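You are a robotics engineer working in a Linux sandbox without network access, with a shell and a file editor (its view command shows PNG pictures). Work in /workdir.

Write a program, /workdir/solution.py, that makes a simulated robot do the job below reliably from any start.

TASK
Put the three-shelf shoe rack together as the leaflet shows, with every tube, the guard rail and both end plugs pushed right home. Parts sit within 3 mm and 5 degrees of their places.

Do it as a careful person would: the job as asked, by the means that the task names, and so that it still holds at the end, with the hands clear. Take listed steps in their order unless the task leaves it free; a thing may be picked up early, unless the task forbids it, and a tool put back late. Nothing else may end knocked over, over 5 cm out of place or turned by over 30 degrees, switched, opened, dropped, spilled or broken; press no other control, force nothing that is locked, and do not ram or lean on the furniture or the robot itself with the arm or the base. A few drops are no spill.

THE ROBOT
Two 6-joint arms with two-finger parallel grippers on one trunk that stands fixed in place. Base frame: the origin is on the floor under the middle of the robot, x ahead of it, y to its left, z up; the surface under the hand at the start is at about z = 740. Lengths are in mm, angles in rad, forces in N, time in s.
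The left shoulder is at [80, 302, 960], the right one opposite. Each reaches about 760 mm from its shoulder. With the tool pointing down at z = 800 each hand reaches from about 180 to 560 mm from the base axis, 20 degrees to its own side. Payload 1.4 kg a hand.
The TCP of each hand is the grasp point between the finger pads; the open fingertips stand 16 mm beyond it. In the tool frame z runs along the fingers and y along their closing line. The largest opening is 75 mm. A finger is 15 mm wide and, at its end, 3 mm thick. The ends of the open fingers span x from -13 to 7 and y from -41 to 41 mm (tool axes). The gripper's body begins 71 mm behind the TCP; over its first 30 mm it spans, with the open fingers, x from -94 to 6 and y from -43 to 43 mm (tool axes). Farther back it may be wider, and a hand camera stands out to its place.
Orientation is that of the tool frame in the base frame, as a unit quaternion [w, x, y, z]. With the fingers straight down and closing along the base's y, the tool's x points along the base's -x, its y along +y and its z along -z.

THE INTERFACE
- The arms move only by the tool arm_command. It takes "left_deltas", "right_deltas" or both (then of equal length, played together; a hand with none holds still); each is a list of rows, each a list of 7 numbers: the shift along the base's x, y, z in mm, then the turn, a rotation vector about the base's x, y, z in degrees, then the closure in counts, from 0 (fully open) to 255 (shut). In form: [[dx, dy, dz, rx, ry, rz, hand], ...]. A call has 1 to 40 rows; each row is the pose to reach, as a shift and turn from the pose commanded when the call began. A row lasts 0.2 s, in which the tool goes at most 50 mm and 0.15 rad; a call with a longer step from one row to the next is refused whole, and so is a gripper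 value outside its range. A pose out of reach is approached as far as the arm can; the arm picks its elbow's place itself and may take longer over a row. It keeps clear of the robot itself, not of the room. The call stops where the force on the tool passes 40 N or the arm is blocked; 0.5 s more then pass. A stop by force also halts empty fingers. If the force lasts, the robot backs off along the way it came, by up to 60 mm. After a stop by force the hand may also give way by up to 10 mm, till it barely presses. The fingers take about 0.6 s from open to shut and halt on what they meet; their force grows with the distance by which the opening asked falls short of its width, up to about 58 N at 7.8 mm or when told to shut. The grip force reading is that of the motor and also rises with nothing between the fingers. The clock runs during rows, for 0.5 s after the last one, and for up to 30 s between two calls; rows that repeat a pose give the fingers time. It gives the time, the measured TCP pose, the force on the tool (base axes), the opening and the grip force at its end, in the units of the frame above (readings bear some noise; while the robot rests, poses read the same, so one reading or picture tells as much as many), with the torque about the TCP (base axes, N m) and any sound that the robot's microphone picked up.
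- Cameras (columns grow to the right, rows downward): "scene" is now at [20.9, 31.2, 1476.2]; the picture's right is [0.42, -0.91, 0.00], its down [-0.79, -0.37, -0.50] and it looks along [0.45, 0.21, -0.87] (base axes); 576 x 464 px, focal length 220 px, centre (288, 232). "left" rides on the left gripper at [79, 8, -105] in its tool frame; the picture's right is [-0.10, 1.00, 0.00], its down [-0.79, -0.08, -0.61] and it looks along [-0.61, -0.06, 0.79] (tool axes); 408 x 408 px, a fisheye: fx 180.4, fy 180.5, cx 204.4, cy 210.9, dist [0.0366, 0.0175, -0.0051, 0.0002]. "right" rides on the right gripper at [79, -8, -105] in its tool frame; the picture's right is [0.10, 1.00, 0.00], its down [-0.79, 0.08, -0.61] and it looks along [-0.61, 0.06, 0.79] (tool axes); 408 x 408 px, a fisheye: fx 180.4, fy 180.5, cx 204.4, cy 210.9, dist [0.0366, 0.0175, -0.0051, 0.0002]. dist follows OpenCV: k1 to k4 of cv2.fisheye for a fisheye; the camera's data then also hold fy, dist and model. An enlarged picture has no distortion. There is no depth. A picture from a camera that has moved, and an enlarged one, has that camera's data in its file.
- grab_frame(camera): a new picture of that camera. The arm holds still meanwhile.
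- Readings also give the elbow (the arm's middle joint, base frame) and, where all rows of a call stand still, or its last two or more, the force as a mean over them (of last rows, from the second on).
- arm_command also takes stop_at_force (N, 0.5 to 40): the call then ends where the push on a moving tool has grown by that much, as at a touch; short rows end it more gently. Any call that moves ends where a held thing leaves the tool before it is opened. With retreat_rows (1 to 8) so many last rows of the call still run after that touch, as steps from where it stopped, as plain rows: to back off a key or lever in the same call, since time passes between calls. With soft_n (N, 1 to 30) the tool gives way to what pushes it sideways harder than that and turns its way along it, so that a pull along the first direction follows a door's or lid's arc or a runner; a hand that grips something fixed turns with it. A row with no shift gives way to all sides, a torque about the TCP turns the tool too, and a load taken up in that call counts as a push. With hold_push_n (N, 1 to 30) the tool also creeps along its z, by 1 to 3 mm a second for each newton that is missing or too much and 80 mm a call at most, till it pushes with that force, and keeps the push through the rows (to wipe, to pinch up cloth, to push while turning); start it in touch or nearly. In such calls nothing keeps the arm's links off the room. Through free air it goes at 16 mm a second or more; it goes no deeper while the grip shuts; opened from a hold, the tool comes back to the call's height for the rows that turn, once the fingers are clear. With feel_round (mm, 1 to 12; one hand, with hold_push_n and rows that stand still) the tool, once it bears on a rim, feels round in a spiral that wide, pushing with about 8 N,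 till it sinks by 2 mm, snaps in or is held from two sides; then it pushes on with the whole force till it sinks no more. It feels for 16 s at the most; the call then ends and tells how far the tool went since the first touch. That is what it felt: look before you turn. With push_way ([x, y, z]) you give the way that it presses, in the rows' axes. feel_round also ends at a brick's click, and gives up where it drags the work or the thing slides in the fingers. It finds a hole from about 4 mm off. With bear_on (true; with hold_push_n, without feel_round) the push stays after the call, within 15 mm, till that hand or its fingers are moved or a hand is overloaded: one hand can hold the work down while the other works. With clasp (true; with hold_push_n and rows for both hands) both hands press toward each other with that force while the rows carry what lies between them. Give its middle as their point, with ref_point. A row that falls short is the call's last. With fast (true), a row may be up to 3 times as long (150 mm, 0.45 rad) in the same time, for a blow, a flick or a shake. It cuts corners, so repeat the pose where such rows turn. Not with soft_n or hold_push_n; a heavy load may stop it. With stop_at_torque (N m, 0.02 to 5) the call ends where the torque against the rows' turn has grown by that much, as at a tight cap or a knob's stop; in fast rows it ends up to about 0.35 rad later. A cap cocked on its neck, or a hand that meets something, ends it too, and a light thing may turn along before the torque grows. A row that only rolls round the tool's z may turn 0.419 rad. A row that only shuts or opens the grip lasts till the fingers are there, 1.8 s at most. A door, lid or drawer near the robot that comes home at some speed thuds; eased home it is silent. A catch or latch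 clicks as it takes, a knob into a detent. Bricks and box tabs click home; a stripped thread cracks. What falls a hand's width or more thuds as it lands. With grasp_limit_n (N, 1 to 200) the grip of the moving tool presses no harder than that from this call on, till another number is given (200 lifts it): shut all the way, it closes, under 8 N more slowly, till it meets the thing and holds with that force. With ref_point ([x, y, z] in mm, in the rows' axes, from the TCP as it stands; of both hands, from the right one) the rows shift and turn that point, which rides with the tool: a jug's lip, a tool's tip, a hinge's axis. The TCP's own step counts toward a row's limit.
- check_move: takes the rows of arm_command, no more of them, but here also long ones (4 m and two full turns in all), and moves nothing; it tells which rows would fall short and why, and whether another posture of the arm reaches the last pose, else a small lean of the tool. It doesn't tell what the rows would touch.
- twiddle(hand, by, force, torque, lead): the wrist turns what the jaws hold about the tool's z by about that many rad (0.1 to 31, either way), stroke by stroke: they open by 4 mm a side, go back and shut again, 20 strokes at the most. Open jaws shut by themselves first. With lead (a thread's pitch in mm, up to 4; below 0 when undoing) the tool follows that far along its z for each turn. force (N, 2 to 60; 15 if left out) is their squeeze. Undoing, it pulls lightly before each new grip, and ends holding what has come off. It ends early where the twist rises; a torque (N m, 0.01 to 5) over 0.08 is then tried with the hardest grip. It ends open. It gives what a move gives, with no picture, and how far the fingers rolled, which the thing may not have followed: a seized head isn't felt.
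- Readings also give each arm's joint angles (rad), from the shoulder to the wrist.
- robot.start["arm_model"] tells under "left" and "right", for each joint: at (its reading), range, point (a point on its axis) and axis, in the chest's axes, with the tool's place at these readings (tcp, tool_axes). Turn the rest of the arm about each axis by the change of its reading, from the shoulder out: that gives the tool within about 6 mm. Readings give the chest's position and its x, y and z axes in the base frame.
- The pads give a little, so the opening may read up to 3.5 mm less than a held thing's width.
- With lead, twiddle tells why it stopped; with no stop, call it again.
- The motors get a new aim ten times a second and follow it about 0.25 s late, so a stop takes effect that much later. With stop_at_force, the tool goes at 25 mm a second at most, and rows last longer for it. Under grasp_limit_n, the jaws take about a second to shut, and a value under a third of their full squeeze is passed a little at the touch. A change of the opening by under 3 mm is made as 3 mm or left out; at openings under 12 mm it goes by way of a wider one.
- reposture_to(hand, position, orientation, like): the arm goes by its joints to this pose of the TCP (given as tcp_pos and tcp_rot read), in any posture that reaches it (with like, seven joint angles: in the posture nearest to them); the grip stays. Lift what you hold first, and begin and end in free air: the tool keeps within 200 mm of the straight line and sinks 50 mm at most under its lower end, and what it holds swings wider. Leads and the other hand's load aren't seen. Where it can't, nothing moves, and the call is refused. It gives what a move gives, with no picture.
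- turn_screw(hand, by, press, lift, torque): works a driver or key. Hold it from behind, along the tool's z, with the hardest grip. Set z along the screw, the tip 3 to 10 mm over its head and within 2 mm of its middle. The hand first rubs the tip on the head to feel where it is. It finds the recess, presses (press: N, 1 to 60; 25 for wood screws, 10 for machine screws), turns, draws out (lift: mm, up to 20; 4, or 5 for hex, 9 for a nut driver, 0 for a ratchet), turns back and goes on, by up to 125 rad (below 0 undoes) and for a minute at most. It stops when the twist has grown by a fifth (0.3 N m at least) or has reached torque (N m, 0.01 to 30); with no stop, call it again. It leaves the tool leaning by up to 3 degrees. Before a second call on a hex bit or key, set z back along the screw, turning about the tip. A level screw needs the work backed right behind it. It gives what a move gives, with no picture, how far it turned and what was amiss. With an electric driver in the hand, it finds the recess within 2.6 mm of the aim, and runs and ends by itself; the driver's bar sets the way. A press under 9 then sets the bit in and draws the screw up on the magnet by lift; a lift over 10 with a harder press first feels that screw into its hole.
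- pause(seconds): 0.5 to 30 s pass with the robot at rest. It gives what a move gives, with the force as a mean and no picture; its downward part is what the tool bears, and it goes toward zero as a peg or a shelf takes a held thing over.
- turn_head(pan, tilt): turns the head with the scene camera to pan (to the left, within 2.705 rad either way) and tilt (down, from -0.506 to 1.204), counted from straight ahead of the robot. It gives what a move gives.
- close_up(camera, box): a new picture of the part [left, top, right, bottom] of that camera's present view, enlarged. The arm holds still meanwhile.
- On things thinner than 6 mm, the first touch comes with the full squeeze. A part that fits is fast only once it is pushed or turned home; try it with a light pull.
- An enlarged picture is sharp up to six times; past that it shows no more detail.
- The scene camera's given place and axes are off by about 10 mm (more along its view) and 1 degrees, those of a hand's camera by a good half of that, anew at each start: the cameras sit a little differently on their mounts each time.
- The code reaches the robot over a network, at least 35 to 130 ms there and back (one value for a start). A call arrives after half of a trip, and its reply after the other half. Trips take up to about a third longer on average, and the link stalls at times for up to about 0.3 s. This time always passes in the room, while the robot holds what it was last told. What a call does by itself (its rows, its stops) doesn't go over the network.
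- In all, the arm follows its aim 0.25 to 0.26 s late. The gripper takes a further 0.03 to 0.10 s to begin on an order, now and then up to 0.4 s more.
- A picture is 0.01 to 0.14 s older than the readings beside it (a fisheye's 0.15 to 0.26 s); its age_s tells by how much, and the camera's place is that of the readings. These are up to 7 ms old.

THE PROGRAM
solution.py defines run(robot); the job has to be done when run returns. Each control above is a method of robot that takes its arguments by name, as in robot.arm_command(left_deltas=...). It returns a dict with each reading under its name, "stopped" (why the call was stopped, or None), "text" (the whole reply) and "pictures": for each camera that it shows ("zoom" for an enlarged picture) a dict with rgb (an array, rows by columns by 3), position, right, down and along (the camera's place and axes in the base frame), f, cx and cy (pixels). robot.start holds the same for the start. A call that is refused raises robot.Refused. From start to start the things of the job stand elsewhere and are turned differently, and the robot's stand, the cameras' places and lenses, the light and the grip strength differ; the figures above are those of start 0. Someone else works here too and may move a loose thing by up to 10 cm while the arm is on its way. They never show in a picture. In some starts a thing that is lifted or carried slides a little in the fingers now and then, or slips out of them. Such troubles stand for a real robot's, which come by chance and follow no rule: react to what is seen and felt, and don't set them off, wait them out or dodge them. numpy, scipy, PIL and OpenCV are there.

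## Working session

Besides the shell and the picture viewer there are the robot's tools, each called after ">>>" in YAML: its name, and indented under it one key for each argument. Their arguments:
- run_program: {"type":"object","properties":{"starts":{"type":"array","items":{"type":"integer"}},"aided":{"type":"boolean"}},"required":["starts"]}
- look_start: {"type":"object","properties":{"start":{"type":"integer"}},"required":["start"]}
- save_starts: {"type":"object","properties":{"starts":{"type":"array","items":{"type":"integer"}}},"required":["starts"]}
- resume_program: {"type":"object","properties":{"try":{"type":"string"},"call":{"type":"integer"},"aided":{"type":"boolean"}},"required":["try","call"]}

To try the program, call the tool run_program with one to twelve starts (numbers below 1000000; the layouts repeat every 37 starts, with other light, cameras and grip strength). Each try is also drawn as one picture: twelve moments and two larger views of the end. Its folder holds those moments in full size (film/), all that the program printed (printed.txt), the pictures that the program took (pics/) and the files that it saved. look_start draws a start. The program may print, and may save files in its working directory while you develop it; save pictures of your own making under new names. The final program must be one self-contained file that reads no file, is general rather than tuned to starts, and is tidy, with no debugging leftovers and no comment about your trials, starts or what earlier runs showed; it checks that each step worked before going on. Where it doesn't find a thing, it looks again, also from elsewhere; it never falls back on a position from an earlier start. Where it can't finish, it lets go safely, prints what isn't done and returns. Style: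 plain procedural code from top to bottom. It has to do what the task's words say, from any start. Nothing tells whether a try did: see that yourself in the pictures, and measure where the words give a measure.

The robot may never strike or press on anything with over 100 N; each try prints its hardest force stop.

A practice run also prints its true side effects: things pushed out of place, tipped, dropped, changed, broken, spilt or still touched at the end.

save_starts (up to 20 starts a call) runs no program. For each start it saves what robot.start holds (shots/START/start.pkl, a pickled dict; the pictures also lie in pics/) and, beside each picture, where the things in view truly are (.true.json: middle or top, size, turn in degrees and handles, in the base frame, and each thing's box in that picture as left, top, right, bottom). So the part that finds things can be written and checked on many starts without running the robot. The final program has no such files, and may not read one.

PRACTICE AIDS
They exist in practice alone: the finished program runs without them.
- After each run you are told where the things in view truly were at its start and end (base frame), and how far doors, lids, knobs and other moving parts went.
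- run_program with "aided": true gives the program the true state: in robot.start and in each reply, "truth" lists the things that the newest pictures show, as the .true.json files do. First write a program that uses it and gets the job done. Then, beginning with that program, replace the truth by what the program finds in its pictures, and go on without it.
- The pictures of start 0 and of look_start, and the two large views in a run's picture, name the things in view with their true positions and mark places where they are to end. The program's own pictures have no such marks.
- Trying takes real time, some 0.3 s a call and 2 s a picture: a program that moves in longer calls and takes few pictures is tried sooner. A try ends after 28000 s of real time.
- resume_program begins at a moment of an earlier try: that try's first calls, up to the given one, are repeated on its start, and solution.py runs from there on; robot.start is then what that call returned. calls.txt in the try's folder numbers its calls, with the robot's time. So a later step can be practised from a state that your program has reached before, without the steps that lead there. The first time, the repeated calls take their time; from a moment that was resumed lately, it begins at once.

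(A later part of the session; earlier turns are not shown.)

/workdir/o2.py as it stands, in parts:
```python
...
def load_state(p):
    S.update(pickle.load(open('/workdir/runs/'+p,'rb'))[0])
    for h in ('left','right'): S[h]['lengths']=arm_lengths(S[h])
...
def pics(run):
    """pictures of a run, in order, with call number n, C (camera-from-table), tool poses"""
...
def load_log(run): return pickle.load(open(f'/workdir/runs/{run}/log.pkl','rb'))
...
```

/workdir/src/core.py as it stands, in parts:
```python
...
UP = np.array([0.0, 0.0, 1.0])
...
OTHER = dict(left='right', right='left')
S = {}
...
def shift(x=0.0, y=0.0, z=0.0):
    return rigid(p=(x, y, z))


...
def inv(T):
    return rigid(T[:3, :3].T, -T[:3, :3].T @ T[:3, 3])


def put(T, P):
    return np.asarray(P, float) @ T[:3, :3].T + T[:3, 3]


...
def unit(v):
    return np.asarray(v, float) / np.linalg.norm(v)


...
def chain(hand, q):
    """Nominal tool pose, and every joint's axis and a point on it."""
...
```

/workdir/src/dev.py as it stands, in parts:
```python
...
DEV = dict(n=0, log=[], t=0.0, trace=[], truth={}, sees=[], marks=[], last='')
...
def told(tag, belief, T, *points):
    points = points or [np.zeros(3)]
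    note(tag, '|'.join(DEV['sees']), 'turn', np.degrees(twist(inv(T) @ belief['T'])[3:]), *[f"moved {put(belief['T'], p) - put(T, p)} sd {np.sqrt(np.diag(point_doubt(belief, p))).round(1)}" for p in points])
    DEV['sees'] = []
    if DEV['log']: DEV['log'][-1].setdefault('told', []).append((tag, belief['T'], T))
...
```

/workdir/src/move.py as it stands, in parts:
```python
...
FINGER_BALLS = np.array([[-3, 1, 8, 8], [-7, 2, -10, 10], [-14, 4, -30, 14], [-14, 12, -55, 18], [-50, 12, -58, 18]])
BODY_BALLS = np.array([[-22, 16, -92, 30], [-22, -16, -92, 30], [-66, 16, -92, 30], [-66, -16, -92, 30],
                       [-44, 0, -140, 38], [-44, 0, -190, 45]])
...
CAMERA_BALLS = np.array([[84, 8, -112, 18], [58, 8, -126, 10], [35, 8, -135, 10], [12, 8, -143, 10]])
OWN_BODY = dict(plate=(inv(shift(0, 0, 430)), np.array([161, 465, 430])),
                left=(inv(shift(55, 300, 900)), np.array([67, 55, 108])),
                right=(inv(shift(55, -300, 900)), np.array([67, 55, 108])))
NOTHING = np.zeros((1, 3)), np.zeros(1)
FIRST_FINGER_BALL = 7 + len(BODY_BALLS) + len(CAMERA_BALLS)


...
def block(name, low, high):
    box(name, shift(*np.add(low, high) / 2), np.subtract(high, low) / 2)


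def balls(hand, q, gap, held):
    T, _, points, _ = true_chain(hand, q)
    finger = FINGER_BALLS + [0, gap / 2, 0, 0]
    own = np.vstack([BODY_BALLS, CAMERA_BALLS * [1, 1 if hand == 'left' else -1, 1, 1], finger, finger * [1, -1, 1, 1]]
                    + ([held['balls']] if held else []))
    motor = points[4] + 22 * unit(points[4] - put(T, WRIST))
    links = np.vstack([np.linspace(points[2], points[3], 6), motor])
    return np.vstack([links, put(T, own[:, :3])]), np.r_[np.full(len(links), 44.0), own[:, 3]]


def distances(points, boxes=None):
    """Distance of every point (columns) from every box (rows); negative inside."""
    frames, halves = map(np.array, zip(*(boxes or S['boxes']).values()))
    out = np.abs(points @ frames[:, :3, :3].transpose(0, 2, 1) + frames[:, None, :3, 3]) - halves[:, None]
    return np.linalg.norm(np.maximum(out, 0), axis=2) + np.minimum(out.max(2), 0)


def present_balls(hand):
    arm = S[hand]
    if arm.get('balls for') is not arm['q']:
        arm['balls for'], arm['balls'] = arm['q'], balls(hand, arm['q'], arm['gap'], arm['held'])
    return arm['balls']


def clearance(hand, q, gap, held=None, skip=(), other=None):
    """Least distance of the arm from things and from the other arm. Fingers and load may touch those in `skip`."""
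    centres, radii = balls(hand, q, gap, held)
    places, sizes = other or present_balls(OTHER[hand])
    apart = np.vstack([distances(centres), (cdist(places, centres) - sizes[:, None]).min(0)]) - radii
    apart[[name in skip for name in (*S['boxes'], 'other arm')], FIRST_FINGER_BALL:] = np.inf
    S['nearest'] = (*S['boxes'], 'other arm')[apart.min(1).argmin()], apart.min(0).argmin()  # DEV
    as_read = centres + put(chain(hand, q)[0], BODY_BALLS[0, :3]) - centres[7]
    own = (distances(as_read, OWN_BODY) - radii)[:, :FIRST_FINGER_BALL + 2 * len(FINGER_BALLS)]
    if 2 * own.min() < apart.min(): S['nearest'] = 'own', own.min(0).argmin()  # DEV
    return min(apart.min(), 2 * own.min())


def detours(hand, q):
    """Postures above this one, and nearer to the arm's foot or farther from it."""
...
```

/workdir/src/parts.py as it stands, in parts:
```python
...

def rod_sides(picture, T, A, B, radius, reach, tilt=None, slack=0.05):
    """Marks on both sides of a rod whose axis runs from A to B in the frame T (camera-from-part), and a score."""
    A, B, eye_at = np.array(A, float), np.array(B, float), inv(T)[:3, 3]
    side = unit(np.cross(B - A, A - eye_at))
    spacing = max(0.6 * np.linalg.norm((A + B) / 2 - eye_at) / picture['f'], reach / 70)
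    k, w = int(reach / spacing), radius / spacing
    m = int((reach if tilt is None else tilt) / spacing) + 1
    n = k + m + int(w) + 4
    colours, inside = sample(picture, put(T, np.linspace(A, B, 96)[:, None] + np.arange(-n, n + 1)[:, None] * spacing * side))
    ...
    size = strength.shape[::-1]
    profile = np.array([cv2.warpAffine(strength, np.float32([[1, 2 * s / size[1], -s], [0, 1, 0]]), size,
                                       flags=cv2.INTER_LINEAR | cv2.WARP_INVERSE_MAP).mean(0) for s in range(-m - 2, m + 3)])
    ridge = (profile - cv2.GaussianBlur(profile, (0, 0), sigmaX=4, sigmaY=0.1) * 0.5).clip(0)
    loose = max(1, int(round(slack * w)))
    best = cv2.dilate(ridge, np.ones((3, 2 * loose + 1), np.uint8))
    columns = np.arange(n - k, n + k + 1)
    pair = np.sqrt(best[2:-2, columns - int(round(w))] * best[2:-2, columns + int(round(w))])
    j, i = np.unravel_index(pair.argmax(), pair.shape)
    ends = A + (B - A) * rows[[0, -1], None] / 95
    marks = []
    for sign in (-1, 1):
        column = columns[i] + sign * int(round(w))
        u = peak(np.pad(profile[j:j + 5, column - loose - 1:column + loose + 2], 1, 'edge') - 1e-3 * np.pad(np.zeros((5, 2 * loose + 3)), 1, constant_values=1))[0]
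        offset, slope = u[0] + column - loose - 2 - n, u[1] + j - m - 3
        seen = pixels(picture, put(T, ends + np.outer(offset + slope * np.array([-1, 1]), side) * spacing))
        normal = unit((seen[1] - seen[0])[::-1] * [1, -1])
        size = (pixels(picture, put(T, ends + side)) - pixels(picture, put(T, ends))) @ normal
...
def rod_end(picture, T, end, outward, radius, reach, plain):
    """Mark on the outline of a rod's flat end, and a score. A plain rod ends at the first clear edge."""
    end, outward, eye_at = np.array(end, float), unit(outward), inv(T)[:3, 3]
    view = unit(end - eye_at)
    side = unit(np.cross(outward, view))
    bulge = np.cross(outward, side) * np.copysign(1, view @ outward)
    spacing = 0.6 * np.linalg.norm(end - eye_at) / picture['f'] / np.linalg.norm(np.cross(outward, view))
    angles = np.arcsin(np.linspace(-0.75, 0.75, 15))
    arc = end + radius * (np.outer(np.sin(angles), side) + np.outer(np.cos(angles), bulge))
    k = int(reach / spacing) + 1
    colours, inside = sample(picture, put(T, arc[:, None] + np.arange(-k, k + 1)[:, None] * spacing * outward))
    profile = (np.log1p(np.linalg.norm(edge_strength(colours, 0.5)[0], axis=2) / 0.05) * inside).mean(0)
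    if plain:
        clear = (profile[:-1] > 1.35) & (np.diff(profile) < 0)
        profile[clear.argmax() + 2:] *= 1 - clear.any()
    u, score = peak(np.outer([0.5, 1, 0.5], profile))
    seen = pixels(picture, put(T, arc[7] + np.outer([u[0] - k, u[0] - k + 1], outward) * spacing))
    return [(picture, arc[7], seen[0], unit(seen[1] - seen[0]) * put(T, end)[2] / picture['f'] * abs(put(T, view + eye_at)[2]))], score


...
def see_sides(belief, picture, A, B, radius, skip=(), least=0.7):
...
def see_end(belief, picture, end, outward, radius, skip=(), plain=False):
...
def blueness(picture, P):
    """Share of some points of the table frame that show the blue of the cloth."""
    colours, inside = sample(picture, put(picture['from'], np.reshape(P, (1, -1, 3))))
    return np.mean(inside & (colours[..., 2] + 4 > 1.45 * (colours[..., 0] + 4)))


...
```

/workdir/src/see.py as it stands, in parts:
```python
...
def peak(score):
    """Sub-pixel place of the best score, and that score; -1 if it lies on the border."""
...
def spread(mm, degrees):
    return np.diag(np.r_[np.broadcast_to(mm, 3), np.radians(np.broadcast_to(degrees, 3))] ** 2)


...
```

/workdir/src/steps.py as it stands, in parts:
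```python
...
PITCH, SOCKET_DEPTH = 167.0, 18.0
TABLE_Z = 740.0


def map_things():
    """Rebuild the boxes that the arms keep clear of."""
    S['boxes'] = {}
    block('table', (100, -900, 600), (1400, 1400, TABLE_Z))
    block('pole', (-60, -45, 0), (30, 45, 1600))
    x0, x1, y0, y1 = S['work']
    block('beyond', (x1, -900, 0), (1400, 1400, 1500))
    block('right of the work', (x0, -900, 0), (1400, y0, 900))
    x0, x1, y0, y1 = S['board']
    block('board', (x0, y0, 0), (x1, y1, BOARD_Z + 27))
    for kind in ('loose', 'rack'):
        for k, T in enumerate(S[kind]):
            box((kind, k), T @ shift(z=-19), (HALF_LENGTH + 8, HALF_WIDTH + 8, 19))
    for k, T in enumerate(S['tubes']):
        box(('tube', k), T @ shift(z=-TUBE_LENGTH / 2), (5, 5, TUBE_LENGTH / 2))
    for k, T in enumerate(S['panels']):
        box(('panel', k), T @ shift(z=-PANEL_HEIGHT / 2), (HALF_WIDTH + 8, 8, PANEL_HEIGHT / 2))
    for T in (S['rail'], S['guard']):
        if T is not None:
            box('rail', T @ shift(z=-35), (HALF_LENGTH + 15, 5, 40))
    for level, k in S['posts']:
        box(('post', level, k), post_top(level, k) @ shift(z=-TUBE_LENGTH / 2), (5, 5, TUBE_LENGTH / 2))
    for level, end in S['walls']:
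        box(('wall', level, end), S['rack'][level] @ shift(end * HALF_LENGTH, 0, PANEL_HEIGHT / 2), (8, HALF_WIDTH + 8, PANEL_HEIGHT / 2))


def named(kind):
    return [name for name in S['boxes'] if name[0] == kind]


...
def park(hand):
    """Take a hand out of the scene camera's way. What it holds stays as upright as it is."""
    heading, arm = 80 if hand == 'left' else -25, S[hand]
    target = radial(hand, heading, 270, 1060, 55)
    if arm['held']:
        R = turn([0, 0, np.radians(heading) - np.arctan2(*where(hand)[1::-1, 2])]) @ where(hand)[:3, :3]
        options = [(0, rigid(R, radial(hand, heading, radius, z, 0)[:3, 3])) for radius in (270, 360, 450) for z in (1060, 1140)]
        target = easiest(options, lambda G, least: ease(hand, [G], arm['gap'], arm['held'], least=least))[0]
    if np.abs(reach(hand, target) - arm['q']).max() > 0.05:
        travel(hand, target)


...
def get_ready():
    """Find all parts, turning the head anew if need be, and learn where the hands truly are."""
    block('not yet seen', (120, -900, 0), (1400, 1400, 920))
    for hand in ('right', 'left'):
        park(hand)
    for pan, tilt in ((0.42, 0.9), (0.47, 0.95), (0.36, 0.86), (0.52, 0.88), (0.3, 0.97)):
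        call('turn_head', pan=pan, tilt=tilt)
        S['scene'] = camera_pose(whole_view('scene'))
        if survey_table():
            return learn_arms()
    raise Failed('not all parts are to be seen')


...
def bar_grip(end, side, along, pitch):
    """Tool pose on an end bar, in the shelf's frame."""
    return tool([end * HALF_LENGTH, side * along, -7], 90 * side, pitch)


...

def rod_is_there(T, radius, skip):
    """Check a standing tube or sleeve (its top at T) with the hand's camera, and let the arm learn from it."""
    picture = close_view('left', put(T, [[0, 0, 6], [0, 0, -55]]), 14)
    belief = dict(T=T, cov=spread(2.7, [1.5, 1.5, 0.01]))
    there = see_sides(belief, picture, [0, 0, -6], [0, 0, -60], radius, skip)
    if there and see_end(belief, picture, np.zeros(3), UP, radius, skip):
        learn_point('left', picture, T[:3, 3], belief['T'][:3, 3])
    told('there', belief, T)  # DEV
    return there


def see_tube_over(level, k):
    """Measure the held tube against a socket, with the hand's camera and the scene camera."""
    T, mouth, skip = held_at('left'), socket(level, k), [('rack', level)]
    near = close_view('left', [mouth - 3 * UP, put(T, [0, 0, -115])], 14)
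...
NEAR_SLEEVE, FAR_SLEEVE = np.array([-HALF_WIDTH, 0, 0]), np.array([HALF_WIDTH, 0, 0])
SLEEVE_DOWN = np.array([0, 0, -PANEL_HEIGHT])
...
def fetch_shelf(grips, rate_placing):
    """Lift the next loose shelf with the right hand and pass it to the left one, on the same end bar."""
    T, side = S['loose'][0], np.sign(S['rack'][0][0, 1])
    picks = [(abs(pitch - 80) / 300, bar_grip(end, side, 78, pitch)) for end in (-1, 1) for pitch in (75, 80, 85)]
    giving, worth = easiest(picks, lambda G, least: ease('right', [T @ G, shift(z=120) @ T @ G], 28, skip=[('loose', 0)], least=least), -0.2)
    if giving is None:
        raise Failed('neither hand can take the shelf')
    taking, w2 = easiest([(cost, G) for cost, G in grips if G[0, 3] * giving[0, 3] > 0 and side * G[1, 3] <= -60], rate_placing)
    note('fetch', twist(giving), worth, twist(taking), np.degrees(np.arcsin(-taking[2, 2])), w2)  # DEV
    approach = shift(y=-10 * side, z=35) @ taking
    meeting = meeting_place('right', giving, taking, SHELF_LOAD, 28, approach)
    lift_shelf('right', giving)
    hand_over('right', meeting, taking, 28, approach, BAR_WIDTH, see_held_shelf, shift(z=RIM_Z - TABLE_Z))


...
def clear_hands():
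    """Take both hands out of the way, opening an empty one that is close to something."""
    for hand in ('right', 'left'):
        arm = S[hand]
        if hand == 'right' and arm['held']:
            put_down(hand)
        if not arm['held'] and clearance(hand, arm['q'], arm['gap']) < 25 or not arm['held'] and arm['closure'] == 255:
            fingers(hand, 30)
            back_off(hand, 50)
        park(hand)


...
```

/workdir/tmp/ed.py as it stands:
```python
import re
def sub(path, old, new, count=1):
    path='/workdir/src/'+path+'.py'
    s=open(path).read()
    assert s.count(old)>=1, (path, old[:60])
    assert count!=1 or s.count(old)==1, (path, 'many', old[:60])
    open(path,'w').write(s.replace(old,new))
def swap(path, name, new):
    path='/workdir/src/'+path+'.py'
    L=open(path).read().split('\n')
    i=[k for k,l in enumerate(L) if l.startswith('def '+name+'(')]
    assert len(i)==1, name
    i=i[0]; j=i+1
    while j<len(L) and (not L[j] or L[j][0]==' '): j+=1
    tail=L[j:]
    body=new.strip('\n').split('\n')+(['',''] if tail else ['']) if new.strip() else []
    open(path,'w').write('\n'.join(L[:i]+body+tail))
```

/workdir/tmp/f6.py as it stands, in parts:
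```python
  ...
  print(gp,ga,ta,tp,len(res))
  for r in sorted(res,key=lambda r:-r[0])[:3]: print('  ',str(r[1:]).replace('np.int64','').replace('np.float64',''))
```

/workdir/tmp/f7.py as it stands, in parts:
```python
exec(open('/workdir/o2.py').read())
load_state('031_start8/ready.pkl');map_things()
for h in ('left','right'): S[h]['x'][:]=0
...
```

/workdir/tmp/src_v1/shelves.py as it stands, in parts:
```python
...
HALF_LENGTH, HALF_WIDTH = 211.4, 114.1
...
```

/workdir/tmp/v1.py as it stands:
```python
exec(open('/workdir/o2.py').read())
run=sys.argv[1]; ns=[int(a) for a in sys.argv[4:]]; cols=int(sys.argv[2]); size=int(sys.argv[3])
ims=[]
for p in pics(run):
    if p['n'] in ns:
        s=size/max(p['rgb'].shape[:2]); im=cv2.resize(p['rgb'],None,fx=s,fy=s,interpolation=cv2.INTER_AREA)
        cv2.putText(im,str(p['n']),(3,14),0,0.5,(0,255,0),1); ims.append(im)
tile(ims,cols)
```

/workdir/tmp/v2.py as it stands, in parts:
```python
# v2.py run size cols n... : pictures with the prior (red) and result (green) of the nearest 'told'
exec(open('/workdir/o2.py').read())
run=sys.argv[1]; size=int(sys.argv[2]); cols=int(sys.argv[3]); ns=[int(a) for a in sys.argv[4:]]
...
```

View /workdir/tmp/a.png

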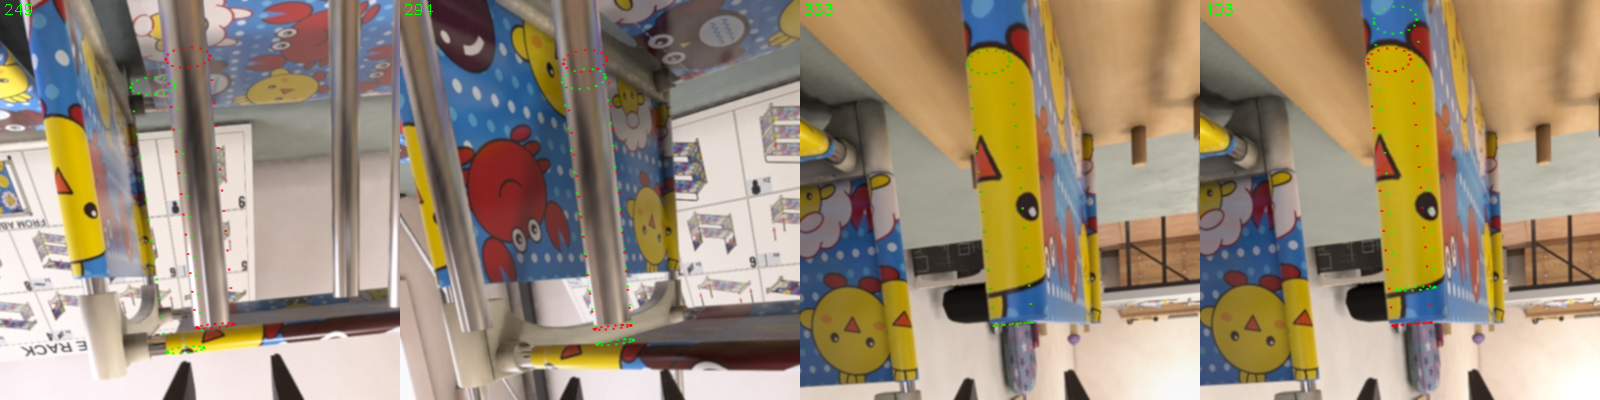

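```bash
cd /workdir && python3 tmp/v2.py 040_start1 380 4 492 493 525 526; grep -n "held plug\|TRUE held plug\|insert" runs/040_start1/trace.txt runs/041_start42/trace.txt runs/041_start39/trace.txt| grep "plug\|\[4[89][0-9] \|\[5[0-9][0-9] " | sed 's/np.float64//g; s/  */ /g; s/runs.//; s/.trace.txt//' | cut -c1-230
```

```text
040_start1:40:[493 817s] held plug sight 0.80 [-1.01 -0.12 0. ]|left sides 2.1 s3|left end 2.4 s0 turn [-0.02 0.28 -0.04] moved [-0.95 -1.58 0.83] sd [1.5 1.2 0.5]
040_start1:41:[495 821s] insert [-0.1 0.39 -1.33] [ 1.91 -0.96 -13.61]
040_start1:55:[526 873s] held plug sight 0.61 [ 1.51 -1.36 0. ]|left sides 2.9 s1|left end 2.6 s0 turn [ 0.12 0.3 -0.03] moved [ 0.07 -1.12 0.62] sd [1.4 1.3 0.5]
040_start1:56:[528 878s] insert [ 0.66 -0.32 -0.32] [ 1.76 1.09 -12.87]
041_start42:237:[484 798s] held plug sight 0.78 [-0.37 0.13 0. ]|left sides 2.6 s0|left end 2.8 s1 turn [-0.21 -0.35 0.01] moved [0.75 0.21 1.1 ] sd [1.4 1.3 0.5]
041_start42:238:[484 798s] TRUE held plug [-1.95 0.92 -1.4 ] tilt 1 believed 0.31
041_start42:239:[487 804s] insert [ 0.43 0.46 -1.1 ] [ 1.02 -1.89 -13.33]
041_start42:245:[507 843s] held plug sight 0.65 [ 0.16 -0.93 0. ]|left sides 2.9 s0|left end 2.5 s0 turn [-0.13 -0.19 0.02] moved [0.16 0.52 0.27] sd [1.4 1.3 0.5]
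041_start42:246:[507 843s] TRUE held plug [ -13.87 -423.28 -29.72] tilt 0 believed 0.39
041_start42:247:[512 850s] insert [ 0.76 -0. 0.35] [ 1.4 0.45 -12.09]
041_start39:279:[538 871s] held plug sight 0.81 [-1.29 -0.54 0. ]|left sides 2.1 s1|left end 2.5 s1 turn [-0.41 -0.5 -0.01] moved [ 0.55 -0.83 1.05] sd [1.5 1.2 0.6]
041_start39:280:[538 871s] TRUE held plug [-4.43 2.9 0.41] tilt 0 believed 1.41
041_start39:281:[540 876s] insert [ 0.46 -0.53 -1.17] [ 2.91 -3.15 -1.51]
041_start39:282:[542 877s] held plug sight 0.78 [ 1.19 -1.23 0. ]|left sides 1.7 s10|left end 2.5 s0 turn [-0.02 -0.02 -0. ] moved [ 0.11 -0.12 -0.09] sd [1.6 1.3 0.6]
041_start39:283:[542 877s] TRUE held plug [-4.81 1.68 0.6 ] tilt 1 believed 1.61
041_start39:284:[545 883s] insert [-0.32 0.46 -0.91] [ 2.86 -1.87 -1.89]
041_start39:285:[547 885s] held plug sight 0.80 [ 1.36 -1.38 0. ]|left sides 1.8 s1|left end 2.5 s0 turn [-0.28 -0.43 0. ] moved [ 0.4 -0.14 -0.03] sd [1.4 1.2 0.6]
041_start39:286:[547 885s] TRUE held plug [-5.3 1.28 1.1 ] tilt 1 believed 2.31
041_start39:287:[550 890s] insert [-0.69 -0.23 1.25] [ 6.21 -1.83 -1.96]
041_start39:288:[552 892s] held plug sight 0.81 [ 1.44 -1.88 0. ]|left sides 1.8 s15|left end 2.5 s0 turn [-0.01 0.05 -0. ] moved [ 0.04 -0.01 -0.08] sd [1.6 1.3 0.6]
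041_start39:289:[552 892s] TRUE held plug [-5.34 1.24 1.35] tilt 1 believed 2.42
041_start39:290:[555 898s] insert [ 0.12 -0.12 -1.01] [ -3.46 -1.23 -15.23]
041_start39:297:[575 938s] held plug sight 0.66 [ 0.35 -2.06 0. ]|left sides 2.4 s2|left end 2.1 s0 turn [-0.09 -0.3 0.03] moved [-0.01 1.28 0.08] sd [1.4 1.2 0.6]
041_start39:298:[575 938s] TRUE held plug [ -77.97 -412.08 -379.47] tilt 90 believed 0.64
041_start39:299:[578 944s] insert [ 0.38 -0.07 -0.73] [ 3.49 1.47 -0.73]
041_start39:300:[580 946s] held plug sight 0.68 [1.62 0.96 0. ]|left sides 2.3 s0|left end 2.2 s0 turn [-0.03 -0.07 0. ] moved [ 0.02 0.21 -0.03] sd [1.4 1.2 0.6]
041_start39:301:[580 946s] TRUE held plug [ -78.74 -408.97 -378.77] tilt 90 believed 1.12
041_start39:302:[582 950s] insert [ 0.16 0.39 -1.66] [ 3.09 1.19 -1.34]
041_start39:303:[584 952s] held plug sight 0.68 [1.36 1.44 0. ]|left sides 2.3 s0|left end 2.2 s0 turn [-0.02 -0.02 -0. ] moved [ 0.04 0.01 -0. ] sd [1.4 1.2 0.6]
041_start39:304:[584 952s] TRUE held plug [ -78.12 -408.7 -379.2 ] tilt 90 believed 1.54
041_start39:305:[587 958s] insert [ 0.03 0.04 -0.63] [ 4.19 1.58 -14.03]
```

View /workdir/tmp/a.png

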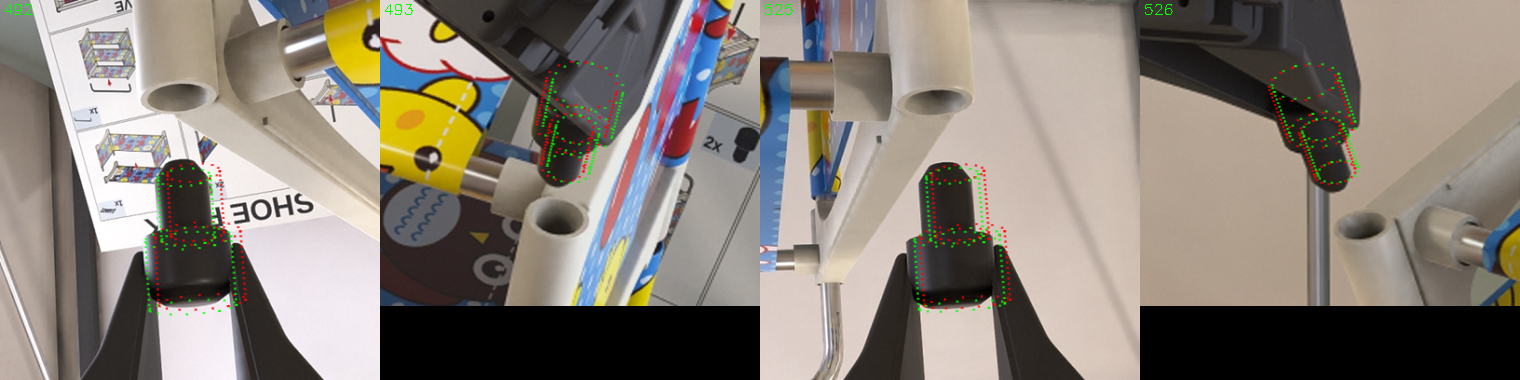

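```bash
cd /workdir && cp -r src src_bak_041 && cat > tmp/p3.py <<'EOF'
exec(open('/workdir/tmp/ed.py').read())
# --- arm model: upper arm, load against own links, wall
sub('move', "FIRST_FINGER_BALL = 7 + len(BODY_BALLS) + len(CAMERA_BALLS)\n",
    "FIRST_FOREARM_BALL, FIRST_BODY_BALL = 4, 11\nFIRST_FINGER_BALL = FIRST_BODY_BALL + len(BODY_BALLS) + len(CAMERA_BALLS)\nFIRST_LOAD_BALL = FIRST_FINGER_BALL + 2 * len(FINGER_BALLS)\n")
sub('move', "links = np.vstack([np.linspace(points[2], points[3], 6), motor])",
    "links = np.vstack([np.linspace(points[1], points[2], 4, endpoint=False), np.linspace(points[2], points[3], 6), motor])")
swap('move', 'clearance', '''
def clearance(hand, q, gap, held=None, skip=(), other=None):
    """Least distance of the arm from things and from the robot. Fingers and load may touch those in `skip`."""
    centres, radii = balls(hand, q, gap, held)
    places, sizes = other or present_balls(OTHER[hand])
    apart = np.vstack([distances(centres), (cdist(places, centres) - sizes[:, None]).min(0)]) - radii
    apart[[name in skip for name in (*S['boxes'], 'other arm')], FIRST_FINGER_BALL:] = np.inf
    S['nearest'] = (*S['boxes'], 'other arm')[apart.min(1).argmin()], apart.min(0).argmin()  # DEV
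    as_read = centres + put(chain(hand, q)[0], BODY_BALLS[0, :3]) - centres[FIRST_BODY_BALL]
    trunk = (distances(as_read, OWN_BODY) - radii)[:, FIRST_FOREARM_BALL:]
    carried = cdist(centres[:FIRST_BODY_BALL], centres[FIRST_LOAD_BALL:]) - radii[FIRST_LOAD_BALL:] - radii[0]
    if 2 * trunk.min() < apart.min(): S['nearest'] = 'own', trunk.min(0).argmin() + 4  # DEV
    return min(apart.min(), 2 * trunk.min(), carried.min(initial=np.inf))
''')
sub('steps', "    block('pole', (-60, -45, 0), (30, 45, 1600))\n", "    block('pole', (-60, -45, 0), (30, 45, 1600))\n    block('wall', (-400, -900, 0), (1400, WALL_Y, 1600))\n")
sub('steps', "TABLE_Z = 740.0\n", "TABLE_Z, WALL_Y = 740.0, -425.0\n")
sub('steps', "heading, arm = 80 if hand == 'left' else -25, S[hand]", "heading, arm = 80 if hand == 'left' else 0, S[hand]")
sub('steps', "    block('not yet seen', (120, -900, 0), (1400, 1400, 920))\n", "    block('not yet seen', (120, -900, 0), (1400, 1400, 920))\n    block('wall', (-400, -900, 0), (1400, WALL_Y, 1600))\n")
sub('steps', "return [name for name in S['boxes'] if name[0] == kind]", "return [name for name in S['boxes'] if isinstance(name, tuple) and name[0] == kind]")
s=open('/workdir/src/steps.py').read().replace("block('wall',","block('room',"); open('/workdir/src/steps.py','w').write(s)
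sub('steps', "return [name for name in S['boxes'] if isinstance(name, tuple) and name[0] == kind]", "return [name for name in S['boxes'] if name[0] == kind]")
# --- grips of the right hand on a shelf
sub('steps', "picks = [(abs(pitch - 80) / 300, bar_grip(end, side, 78, pitch)) for end in (-1, 1) for pitch in (75, 80, 85)]",
    "picks = [(abs(pitch - 76) / 300, bar_grip(end, side, 68 - (pitch - 76) / 1.5, pitch)) for end in (-1, 1) for pitch in (70, 76, 82)]")
# --- nearer matches are preferred
sub('parts', "    j, i = np.unravel_index(pair.argmax(), pair.shape)\n",
    "    j, i = np.unravel_index((pair * nearness(m)[:, None] * nearness(k)).argmax(), pair.shape)\n")
sub('parts', "def rod_sides(", '''def nearness(k):
    """Weights for k steps to either side of where a thing is expected."""
    return 1 - 0.3 * np.linspace(-1, 1, 2 * k + 1) ** 2


def rod_sides(''')
sub('parts', "    u, score = peak(np.outer([0.5, 1, 0.5], profile))\n", "    u, score = peak(np.outer([0.5, 1, 0.5], profile * nearness(k)))\n")
swap('steps', 'rod_is_there', '''
def rod_is_there(T, radius, skip):
    """Check a standing tube or sleeve (its top at T) with the hand's camera, and let the arm learn from it."""
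    picture = close_view('left', put(T, [[0, 0, 6], [0, 0, -55]]), 14)
    for doubt in (1.5, 3.5):
        belief = dict(T=T, cov=spread(doubt, [1.5, 1.5, 0.01]))
        if see_sides(belief, picture, [0, 0, -6], [0, 0, -60], radius, skip):
            if see_end(belief, picture, np.zeros(3), UP, radius, skip) and np.linalg.norm(belief['T'][:3, 3] - T[:3, 3]) < 3:
                learn_point('left', picture, T[:3, 3], belief['T'][:3, 3])
            told('there', belief, T)  # DEV
            return True
    told('there', belief, T)  # DEV
    return False
''')
EOF
python3 tmp/p3.py && cat > tmp/t1.py <<'EOF'
# replay rod_is_there on logged pictures
exec(open('/workdir/o2.py').read())
for run in sys.argv[1:]:
    load_state(run+'/ready.pkl'); S['boxes']={'x':(inv(shift(0,0,-500)),np.ones(3))}
    L={e['n']:e for e in load_log(run)}; out=[]
    def unhidden(p,P,skip): return np.ones(len(P),bool)
    for p in pics(run):
        for tag,B,T in L[p['n']].get('told',[]):
            if tag=='there' and T[2,3]>800:
                close_view=lambda *a:p
                learn_point=lambda *a:DEV['sees'].append('LEARN')
                rod_is_there(T,5 if T[2,3]>900 else 8,[])
                t=DEV['trace'][-1]; out.append(f"{p['n']} "+t[13:t.index('turn')].replace('left ','')+t[t.index('moved')+6:t.index(' sd')]+f" was {np.linalg.norm(B[:3,3]-T[:3,3]):.1f}")
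    print(run); [print('  ',' || '.join(out[i:i+2])) for i in range(0,len(out),2)]
EOF
python3 tmp/t1.py 041_start39 041_start42 041_start49 | sed 's/  */ /g'
```

```text
041_start39
 81 sides 1.5 s17|end 3.6 s0|LEARN [ 0.28 0.54 -0.74] was 2.0 || 102 sides 1.7 s4|end 4.0 s0|LEARN [-0.22 0.08 -0.68] was 1.1
 123 sides 1.7 s1|end 4.0 s0|LEARN [-0.03 0.63 -0.45] was 0.8 || 143 sides 1.5 s2|end 4.1 s0|LEARN [ 0.33 -0.29 -0.55] was 1.7
 172 sides 2.0 s3|end 2.4 s0|LEARN [ 2.29 -0.07 -0.09] was 2.5 || 198 sides 2.0 s0|end 2.6 s0|LEARN [ 0.08 0.14 -0.46] was 0.8
 249 sides 1.7 s6|end 3.1 s0|LEARN [ 0.16 -0.34 -0.4 ] was 10.1 || 271 sides 1.9 s2|end 3.9 s2|LEARN [-0.26 1.53 -1.74] was 2.4
 294 sides 1.9 s1|end 2.3 s3|LEARN [-0.28 0.44 2.59] was 4.0 || 326 sides 1.5 s5|end 3.4 s1 [ 0.28 3.25 -1.56] was 3.9
 357 sides 1.8 s2|end 3.2 s0|LEARN [-0.93 1.02 -0.15] was 2.0 || 383 sides 1.7 s28 NO|sides 1.7 s7|end 2.8 s0 [-0.84 3.27 -0.68] was 0.0
 403 sides 1.7 s10|end 2.8 s0|LEARN [-1.41 1.05 -0.5 ] was 9.1
041_start42
 79 sides 1.8 s6|end 3.1 s0|LEARN [ 0.47 1.38 -0.01] was 2.3 || 103 sides 1.9 s0|end 4.5 s0|LEARN [ 0.05 -0.48 0.01] was 1.1
 127 sides 1.9 s4|end 3.5 s0|LEARN [ 0.84 1.52 -0.39] was 1.9 || 147 sides 1.9 s1|end 4.4 s0|LEARN [ 0.01 0.41 -0.65] was 1.1
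 177 sides 2.2 s5|end 2.5 s0|LEARN [ 2.61 0.04 -0.37] was 2.9 || 206 sides 2.3 s0|end 2.9 s0|LEARN [ 0.14 0.2 -0.56] was 0.9
 255 sides 1.9 s8|end 3.4 s0|LEARN [-0.04 0.02 0.33] was 0.4 || 276 sides 2.1 s0|end 4.5 s0|LEARN [-0.19 0.26 -0.44] was 0.6
 296 sides 2.3 s2|end 4.3 s0|LEARN [ 0.34 -0.03 -0.38] was 0.7 || 317 sides 1.8 s1|end 4.2 s1|LEARN [ 0.08 0.44 -1.09] was 1.6
 345 sides 2.0 s2|end 3.7 s0|LEARN [ 0.61 0.61 -0.13] was 1.9 || 370 sides 2.0 s3|end 4.2 s0|LEARN [-0.62 0.85 0.19] was 2.5
041_start49
 80 sides 1.7 s1|end 3.0 s0|LEARN [ 0.07 0.29 -0.49] was 0.6 || 105 sides 1.6 s3|end 4.0 s1|LEARN [-0.66 0.45 -1.42] was 1.8
 124 sides 1.7 s2|end 3.1 s0|LEARN [ 0.58 0.46 -0.04] was 1.3 || 146 sides 1.7 s1|end 4.1 s1|LEARN [ 0. -0.19 -1.02] was 1.4
 179 sides 2.0 s2|end 2.6 s0|LEARN [ 1.18 0.02 -0.3 ] was 1.3 || 206 sides 2.3 s0|end 2.4 s0|LEARN [-0.07 0.08 -0.19] was 0.3
 259 sides 2.0 s3|end 3.0 s0|LEARN [ 0.38 -0.51 0.04] was 1.3 || 281 sides 1.8 s0|end 4.0 s0|LEARN [-0.47 0.19 -0.94] was 1.2
 302 sides 2.0 s17|end 3.2 s0|LEARN [ 0.13 1.72 -0.75] was 2.8 || 326 sides 1.6 s2|end 3.1 s0|LEARN [ 0.3 0.19 -0.79] was 1.2
 357 sides 1.9 s0|end 3.6 s0|LEARN [ 0.42 -0.06 -0.37] was 1.0 || 383 sides 1.8 s1|end 3.4 s0|LEARN [-0.19 0.5 -0.35] was 1.5
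```

```bash
cd /workdir && grep -h " wall " runs/041_start39/trace.txt | cut -c1-60; python3 tmp/v1.py 041_start39 4 420 $(grep -h " wall " runs/041_start39/trace.txt | sed 's/^\[\([0-9]*\).*/\1/')
```

```text
[192 288s] wall scene sides 2.0 s4|scene end 3.2 s0 turn [-0
[218 329s] wall scene sides 2.0 s6|scene end 3.2 s0 turn [ 0
[377 590s] wall scene sides 1.9 s3|scene end 2.9 s0 turn [-0
[422 650s] wall scene sides 2.1 s9|scene end 3.6 s0 turn [ 0
```

View /workdir/tmp/a.png

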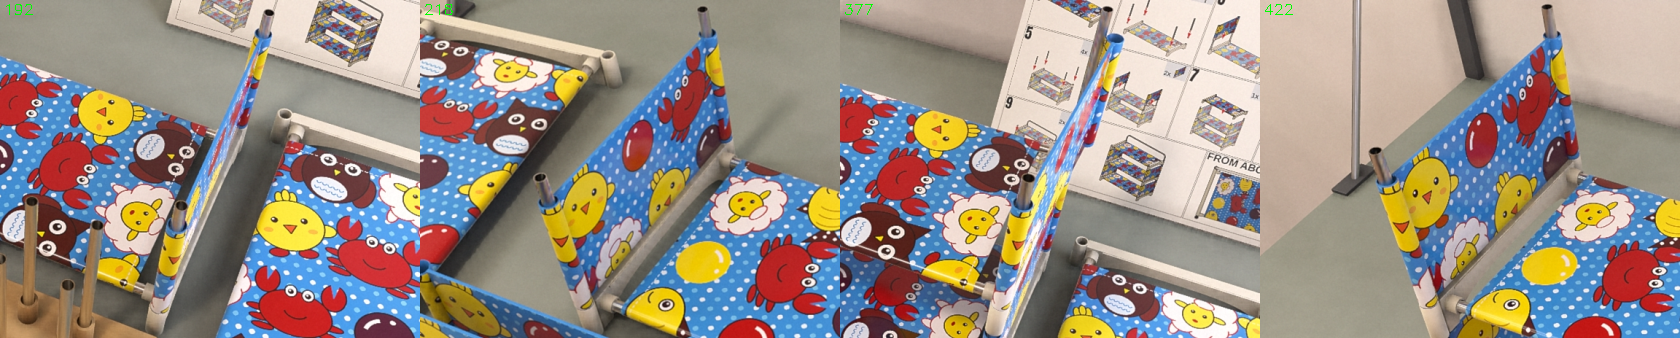

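```bash
cd /workdir && cat > tmp/t2.py <<'EOF'
exec(open('/workdir/o2.py').read())
def unhidden(p,P,skip): return np.ones(len(P),bool)
for run in sys.argv[1:]:
    load_state(run+'/ready.pkl')
    L={e['n']:e for e in load_log(run)}; out=[]
    for p in pics(run):
        for tag,B,T in L[p['n']].get('told',[]):
            if tag=='wall':
                belief=dict(T=T,cov=carried(spread([0.7,0.7,3],[0.3,0.3,2]),shift(HALF_WIDTH)))
                a=see_sides(belief,p,NEAR_SLEEVE-110*UP,NEAR_SLEEVE-12*UP,8,[])
                a=see_end(belief,p,NEAR_SLEEVE+SLEEVE_DOWN,-UP,8,[])
                a=see_sides(belief,p,0.8*NEAR_SLEEVE,0.88*FAR_SLEEVE,1.5,[])
                ring=[]
                for sl in (NEAR_SLEEVE,FAR_SLEEVE):
                    side=unit(np.cross(UP,put(inv(T),inv(p['from'])[:3,3])-sl)); front=np.cross(side,UP)
                    ring.append([round(blueness(p,put(T,[sl+6.6*(np.cos(a)*front+s*np.sin(a)*side)+z*UP for a in (0,0.3,0.6,0.9,1.2,1.5) for z in (0,-1.5)])),1) for s in (-1,1)])
                print(run[-2:],p['n'],'|'.join(DEV['sees']).replace('scene ',''),(put(belief['T'],[NEAR_SLEEVE,FAR_SLEEVE])-put(T,[NEAR_SLEEVE,FAR_SLEEVE])).ravel().round(1),np.array(ring).ravel()); DEV['sees']=[]
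EOF
python3 tmp/t2.py 041_start39 041_start42 041_start49 041_start53 | sed 's/  */ /g'
```

```text
39 192 sides 2.0 s5|end 3.1 s1|sides 1.8 s7 [ 0.3 -0.6 1.7 0.3 -0.6 2.2] [1. 1. 0.8 1. ]
39 218 sides 2.0 s6|end 3.2 s0|sides 1.4 s19 [-0.2 0.2 0.9 -0.2 -0.3 0.6] [0.8 0.7 1. 1. ]
39 377 sides 1.9 s4|end 3.0 s0|sides 2.0 s20 [ 0.5 -0.7 0.6 -0. -14.2 1.2] [1. 1. 0. 0.2]
39 422 sides 2.1 s0|end 3.5 s0|sides 1.3 s109 NO [ 0.3 -0.2 1.6 0.3 -0.3 1.6] [0.8 0.9 1. 1. ]
42 200 sides 2.0 s1|end 2.8 s0|sides 1.9 s3 [ 0.2 -0. 1.1 0.2 0.3 1.3] [1. 1. 1. 0.9]
42 229 sides 2.2 s27 NO|end 3.6 s0|sides 1.5 s12 [ 0. 0. 0.8 0. -0.5 0.8] [0.8 0.8 1. 1. ]
42 364 sides 1.8 s23 NO|end 3.4 s0|sides 2.2 s11 [ 0.2 -0.8 0.8 0.2 0.3 1. ] [1. 1. 0.9 1. ]
42 388 sides 2.1 s46 NO|end 3.8 s0|sides 1.4 s132 NO [0.1 0.1 2. 0.1 0. 2. ] [0.8 0.8 0.9 1. ]
49 200 sides 1.8 s29 NO|end 3.1 s0|sides 1.9 s5 [ 0.2 -0.6 0.9 0.2 -0.5 1.2] [1. 1. 0.8 1. ]
49 228 sides 2.1 s22 NO|end 3.5 s0|sides 1.4 s30 NO [0. 0. 0.6 0. 0. 0.6] [1. 1. 1. 1.]
49 377 sides 1.7 s14|end 3.2 s1|sides 2.2 s32 NO [ 0.2 -0.2 2.3 0.2 -0.2 2.6] [1. 0.9 0.5 1. ]
49 402 sides 2.1 s38 NO|end 3.6 s1|sides 1.3 s40 NO [0.1 0.1 2.1 0.1 0. 2.2] [0.8 0.7 0.8 1. ]
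53 198 sides 2.3 s3|end 3.0 s0|sides 2.0 s2 [ 0.3 -1.2 1. 0.3 0.5 1.3] [1. 1. 1. 1.]
```

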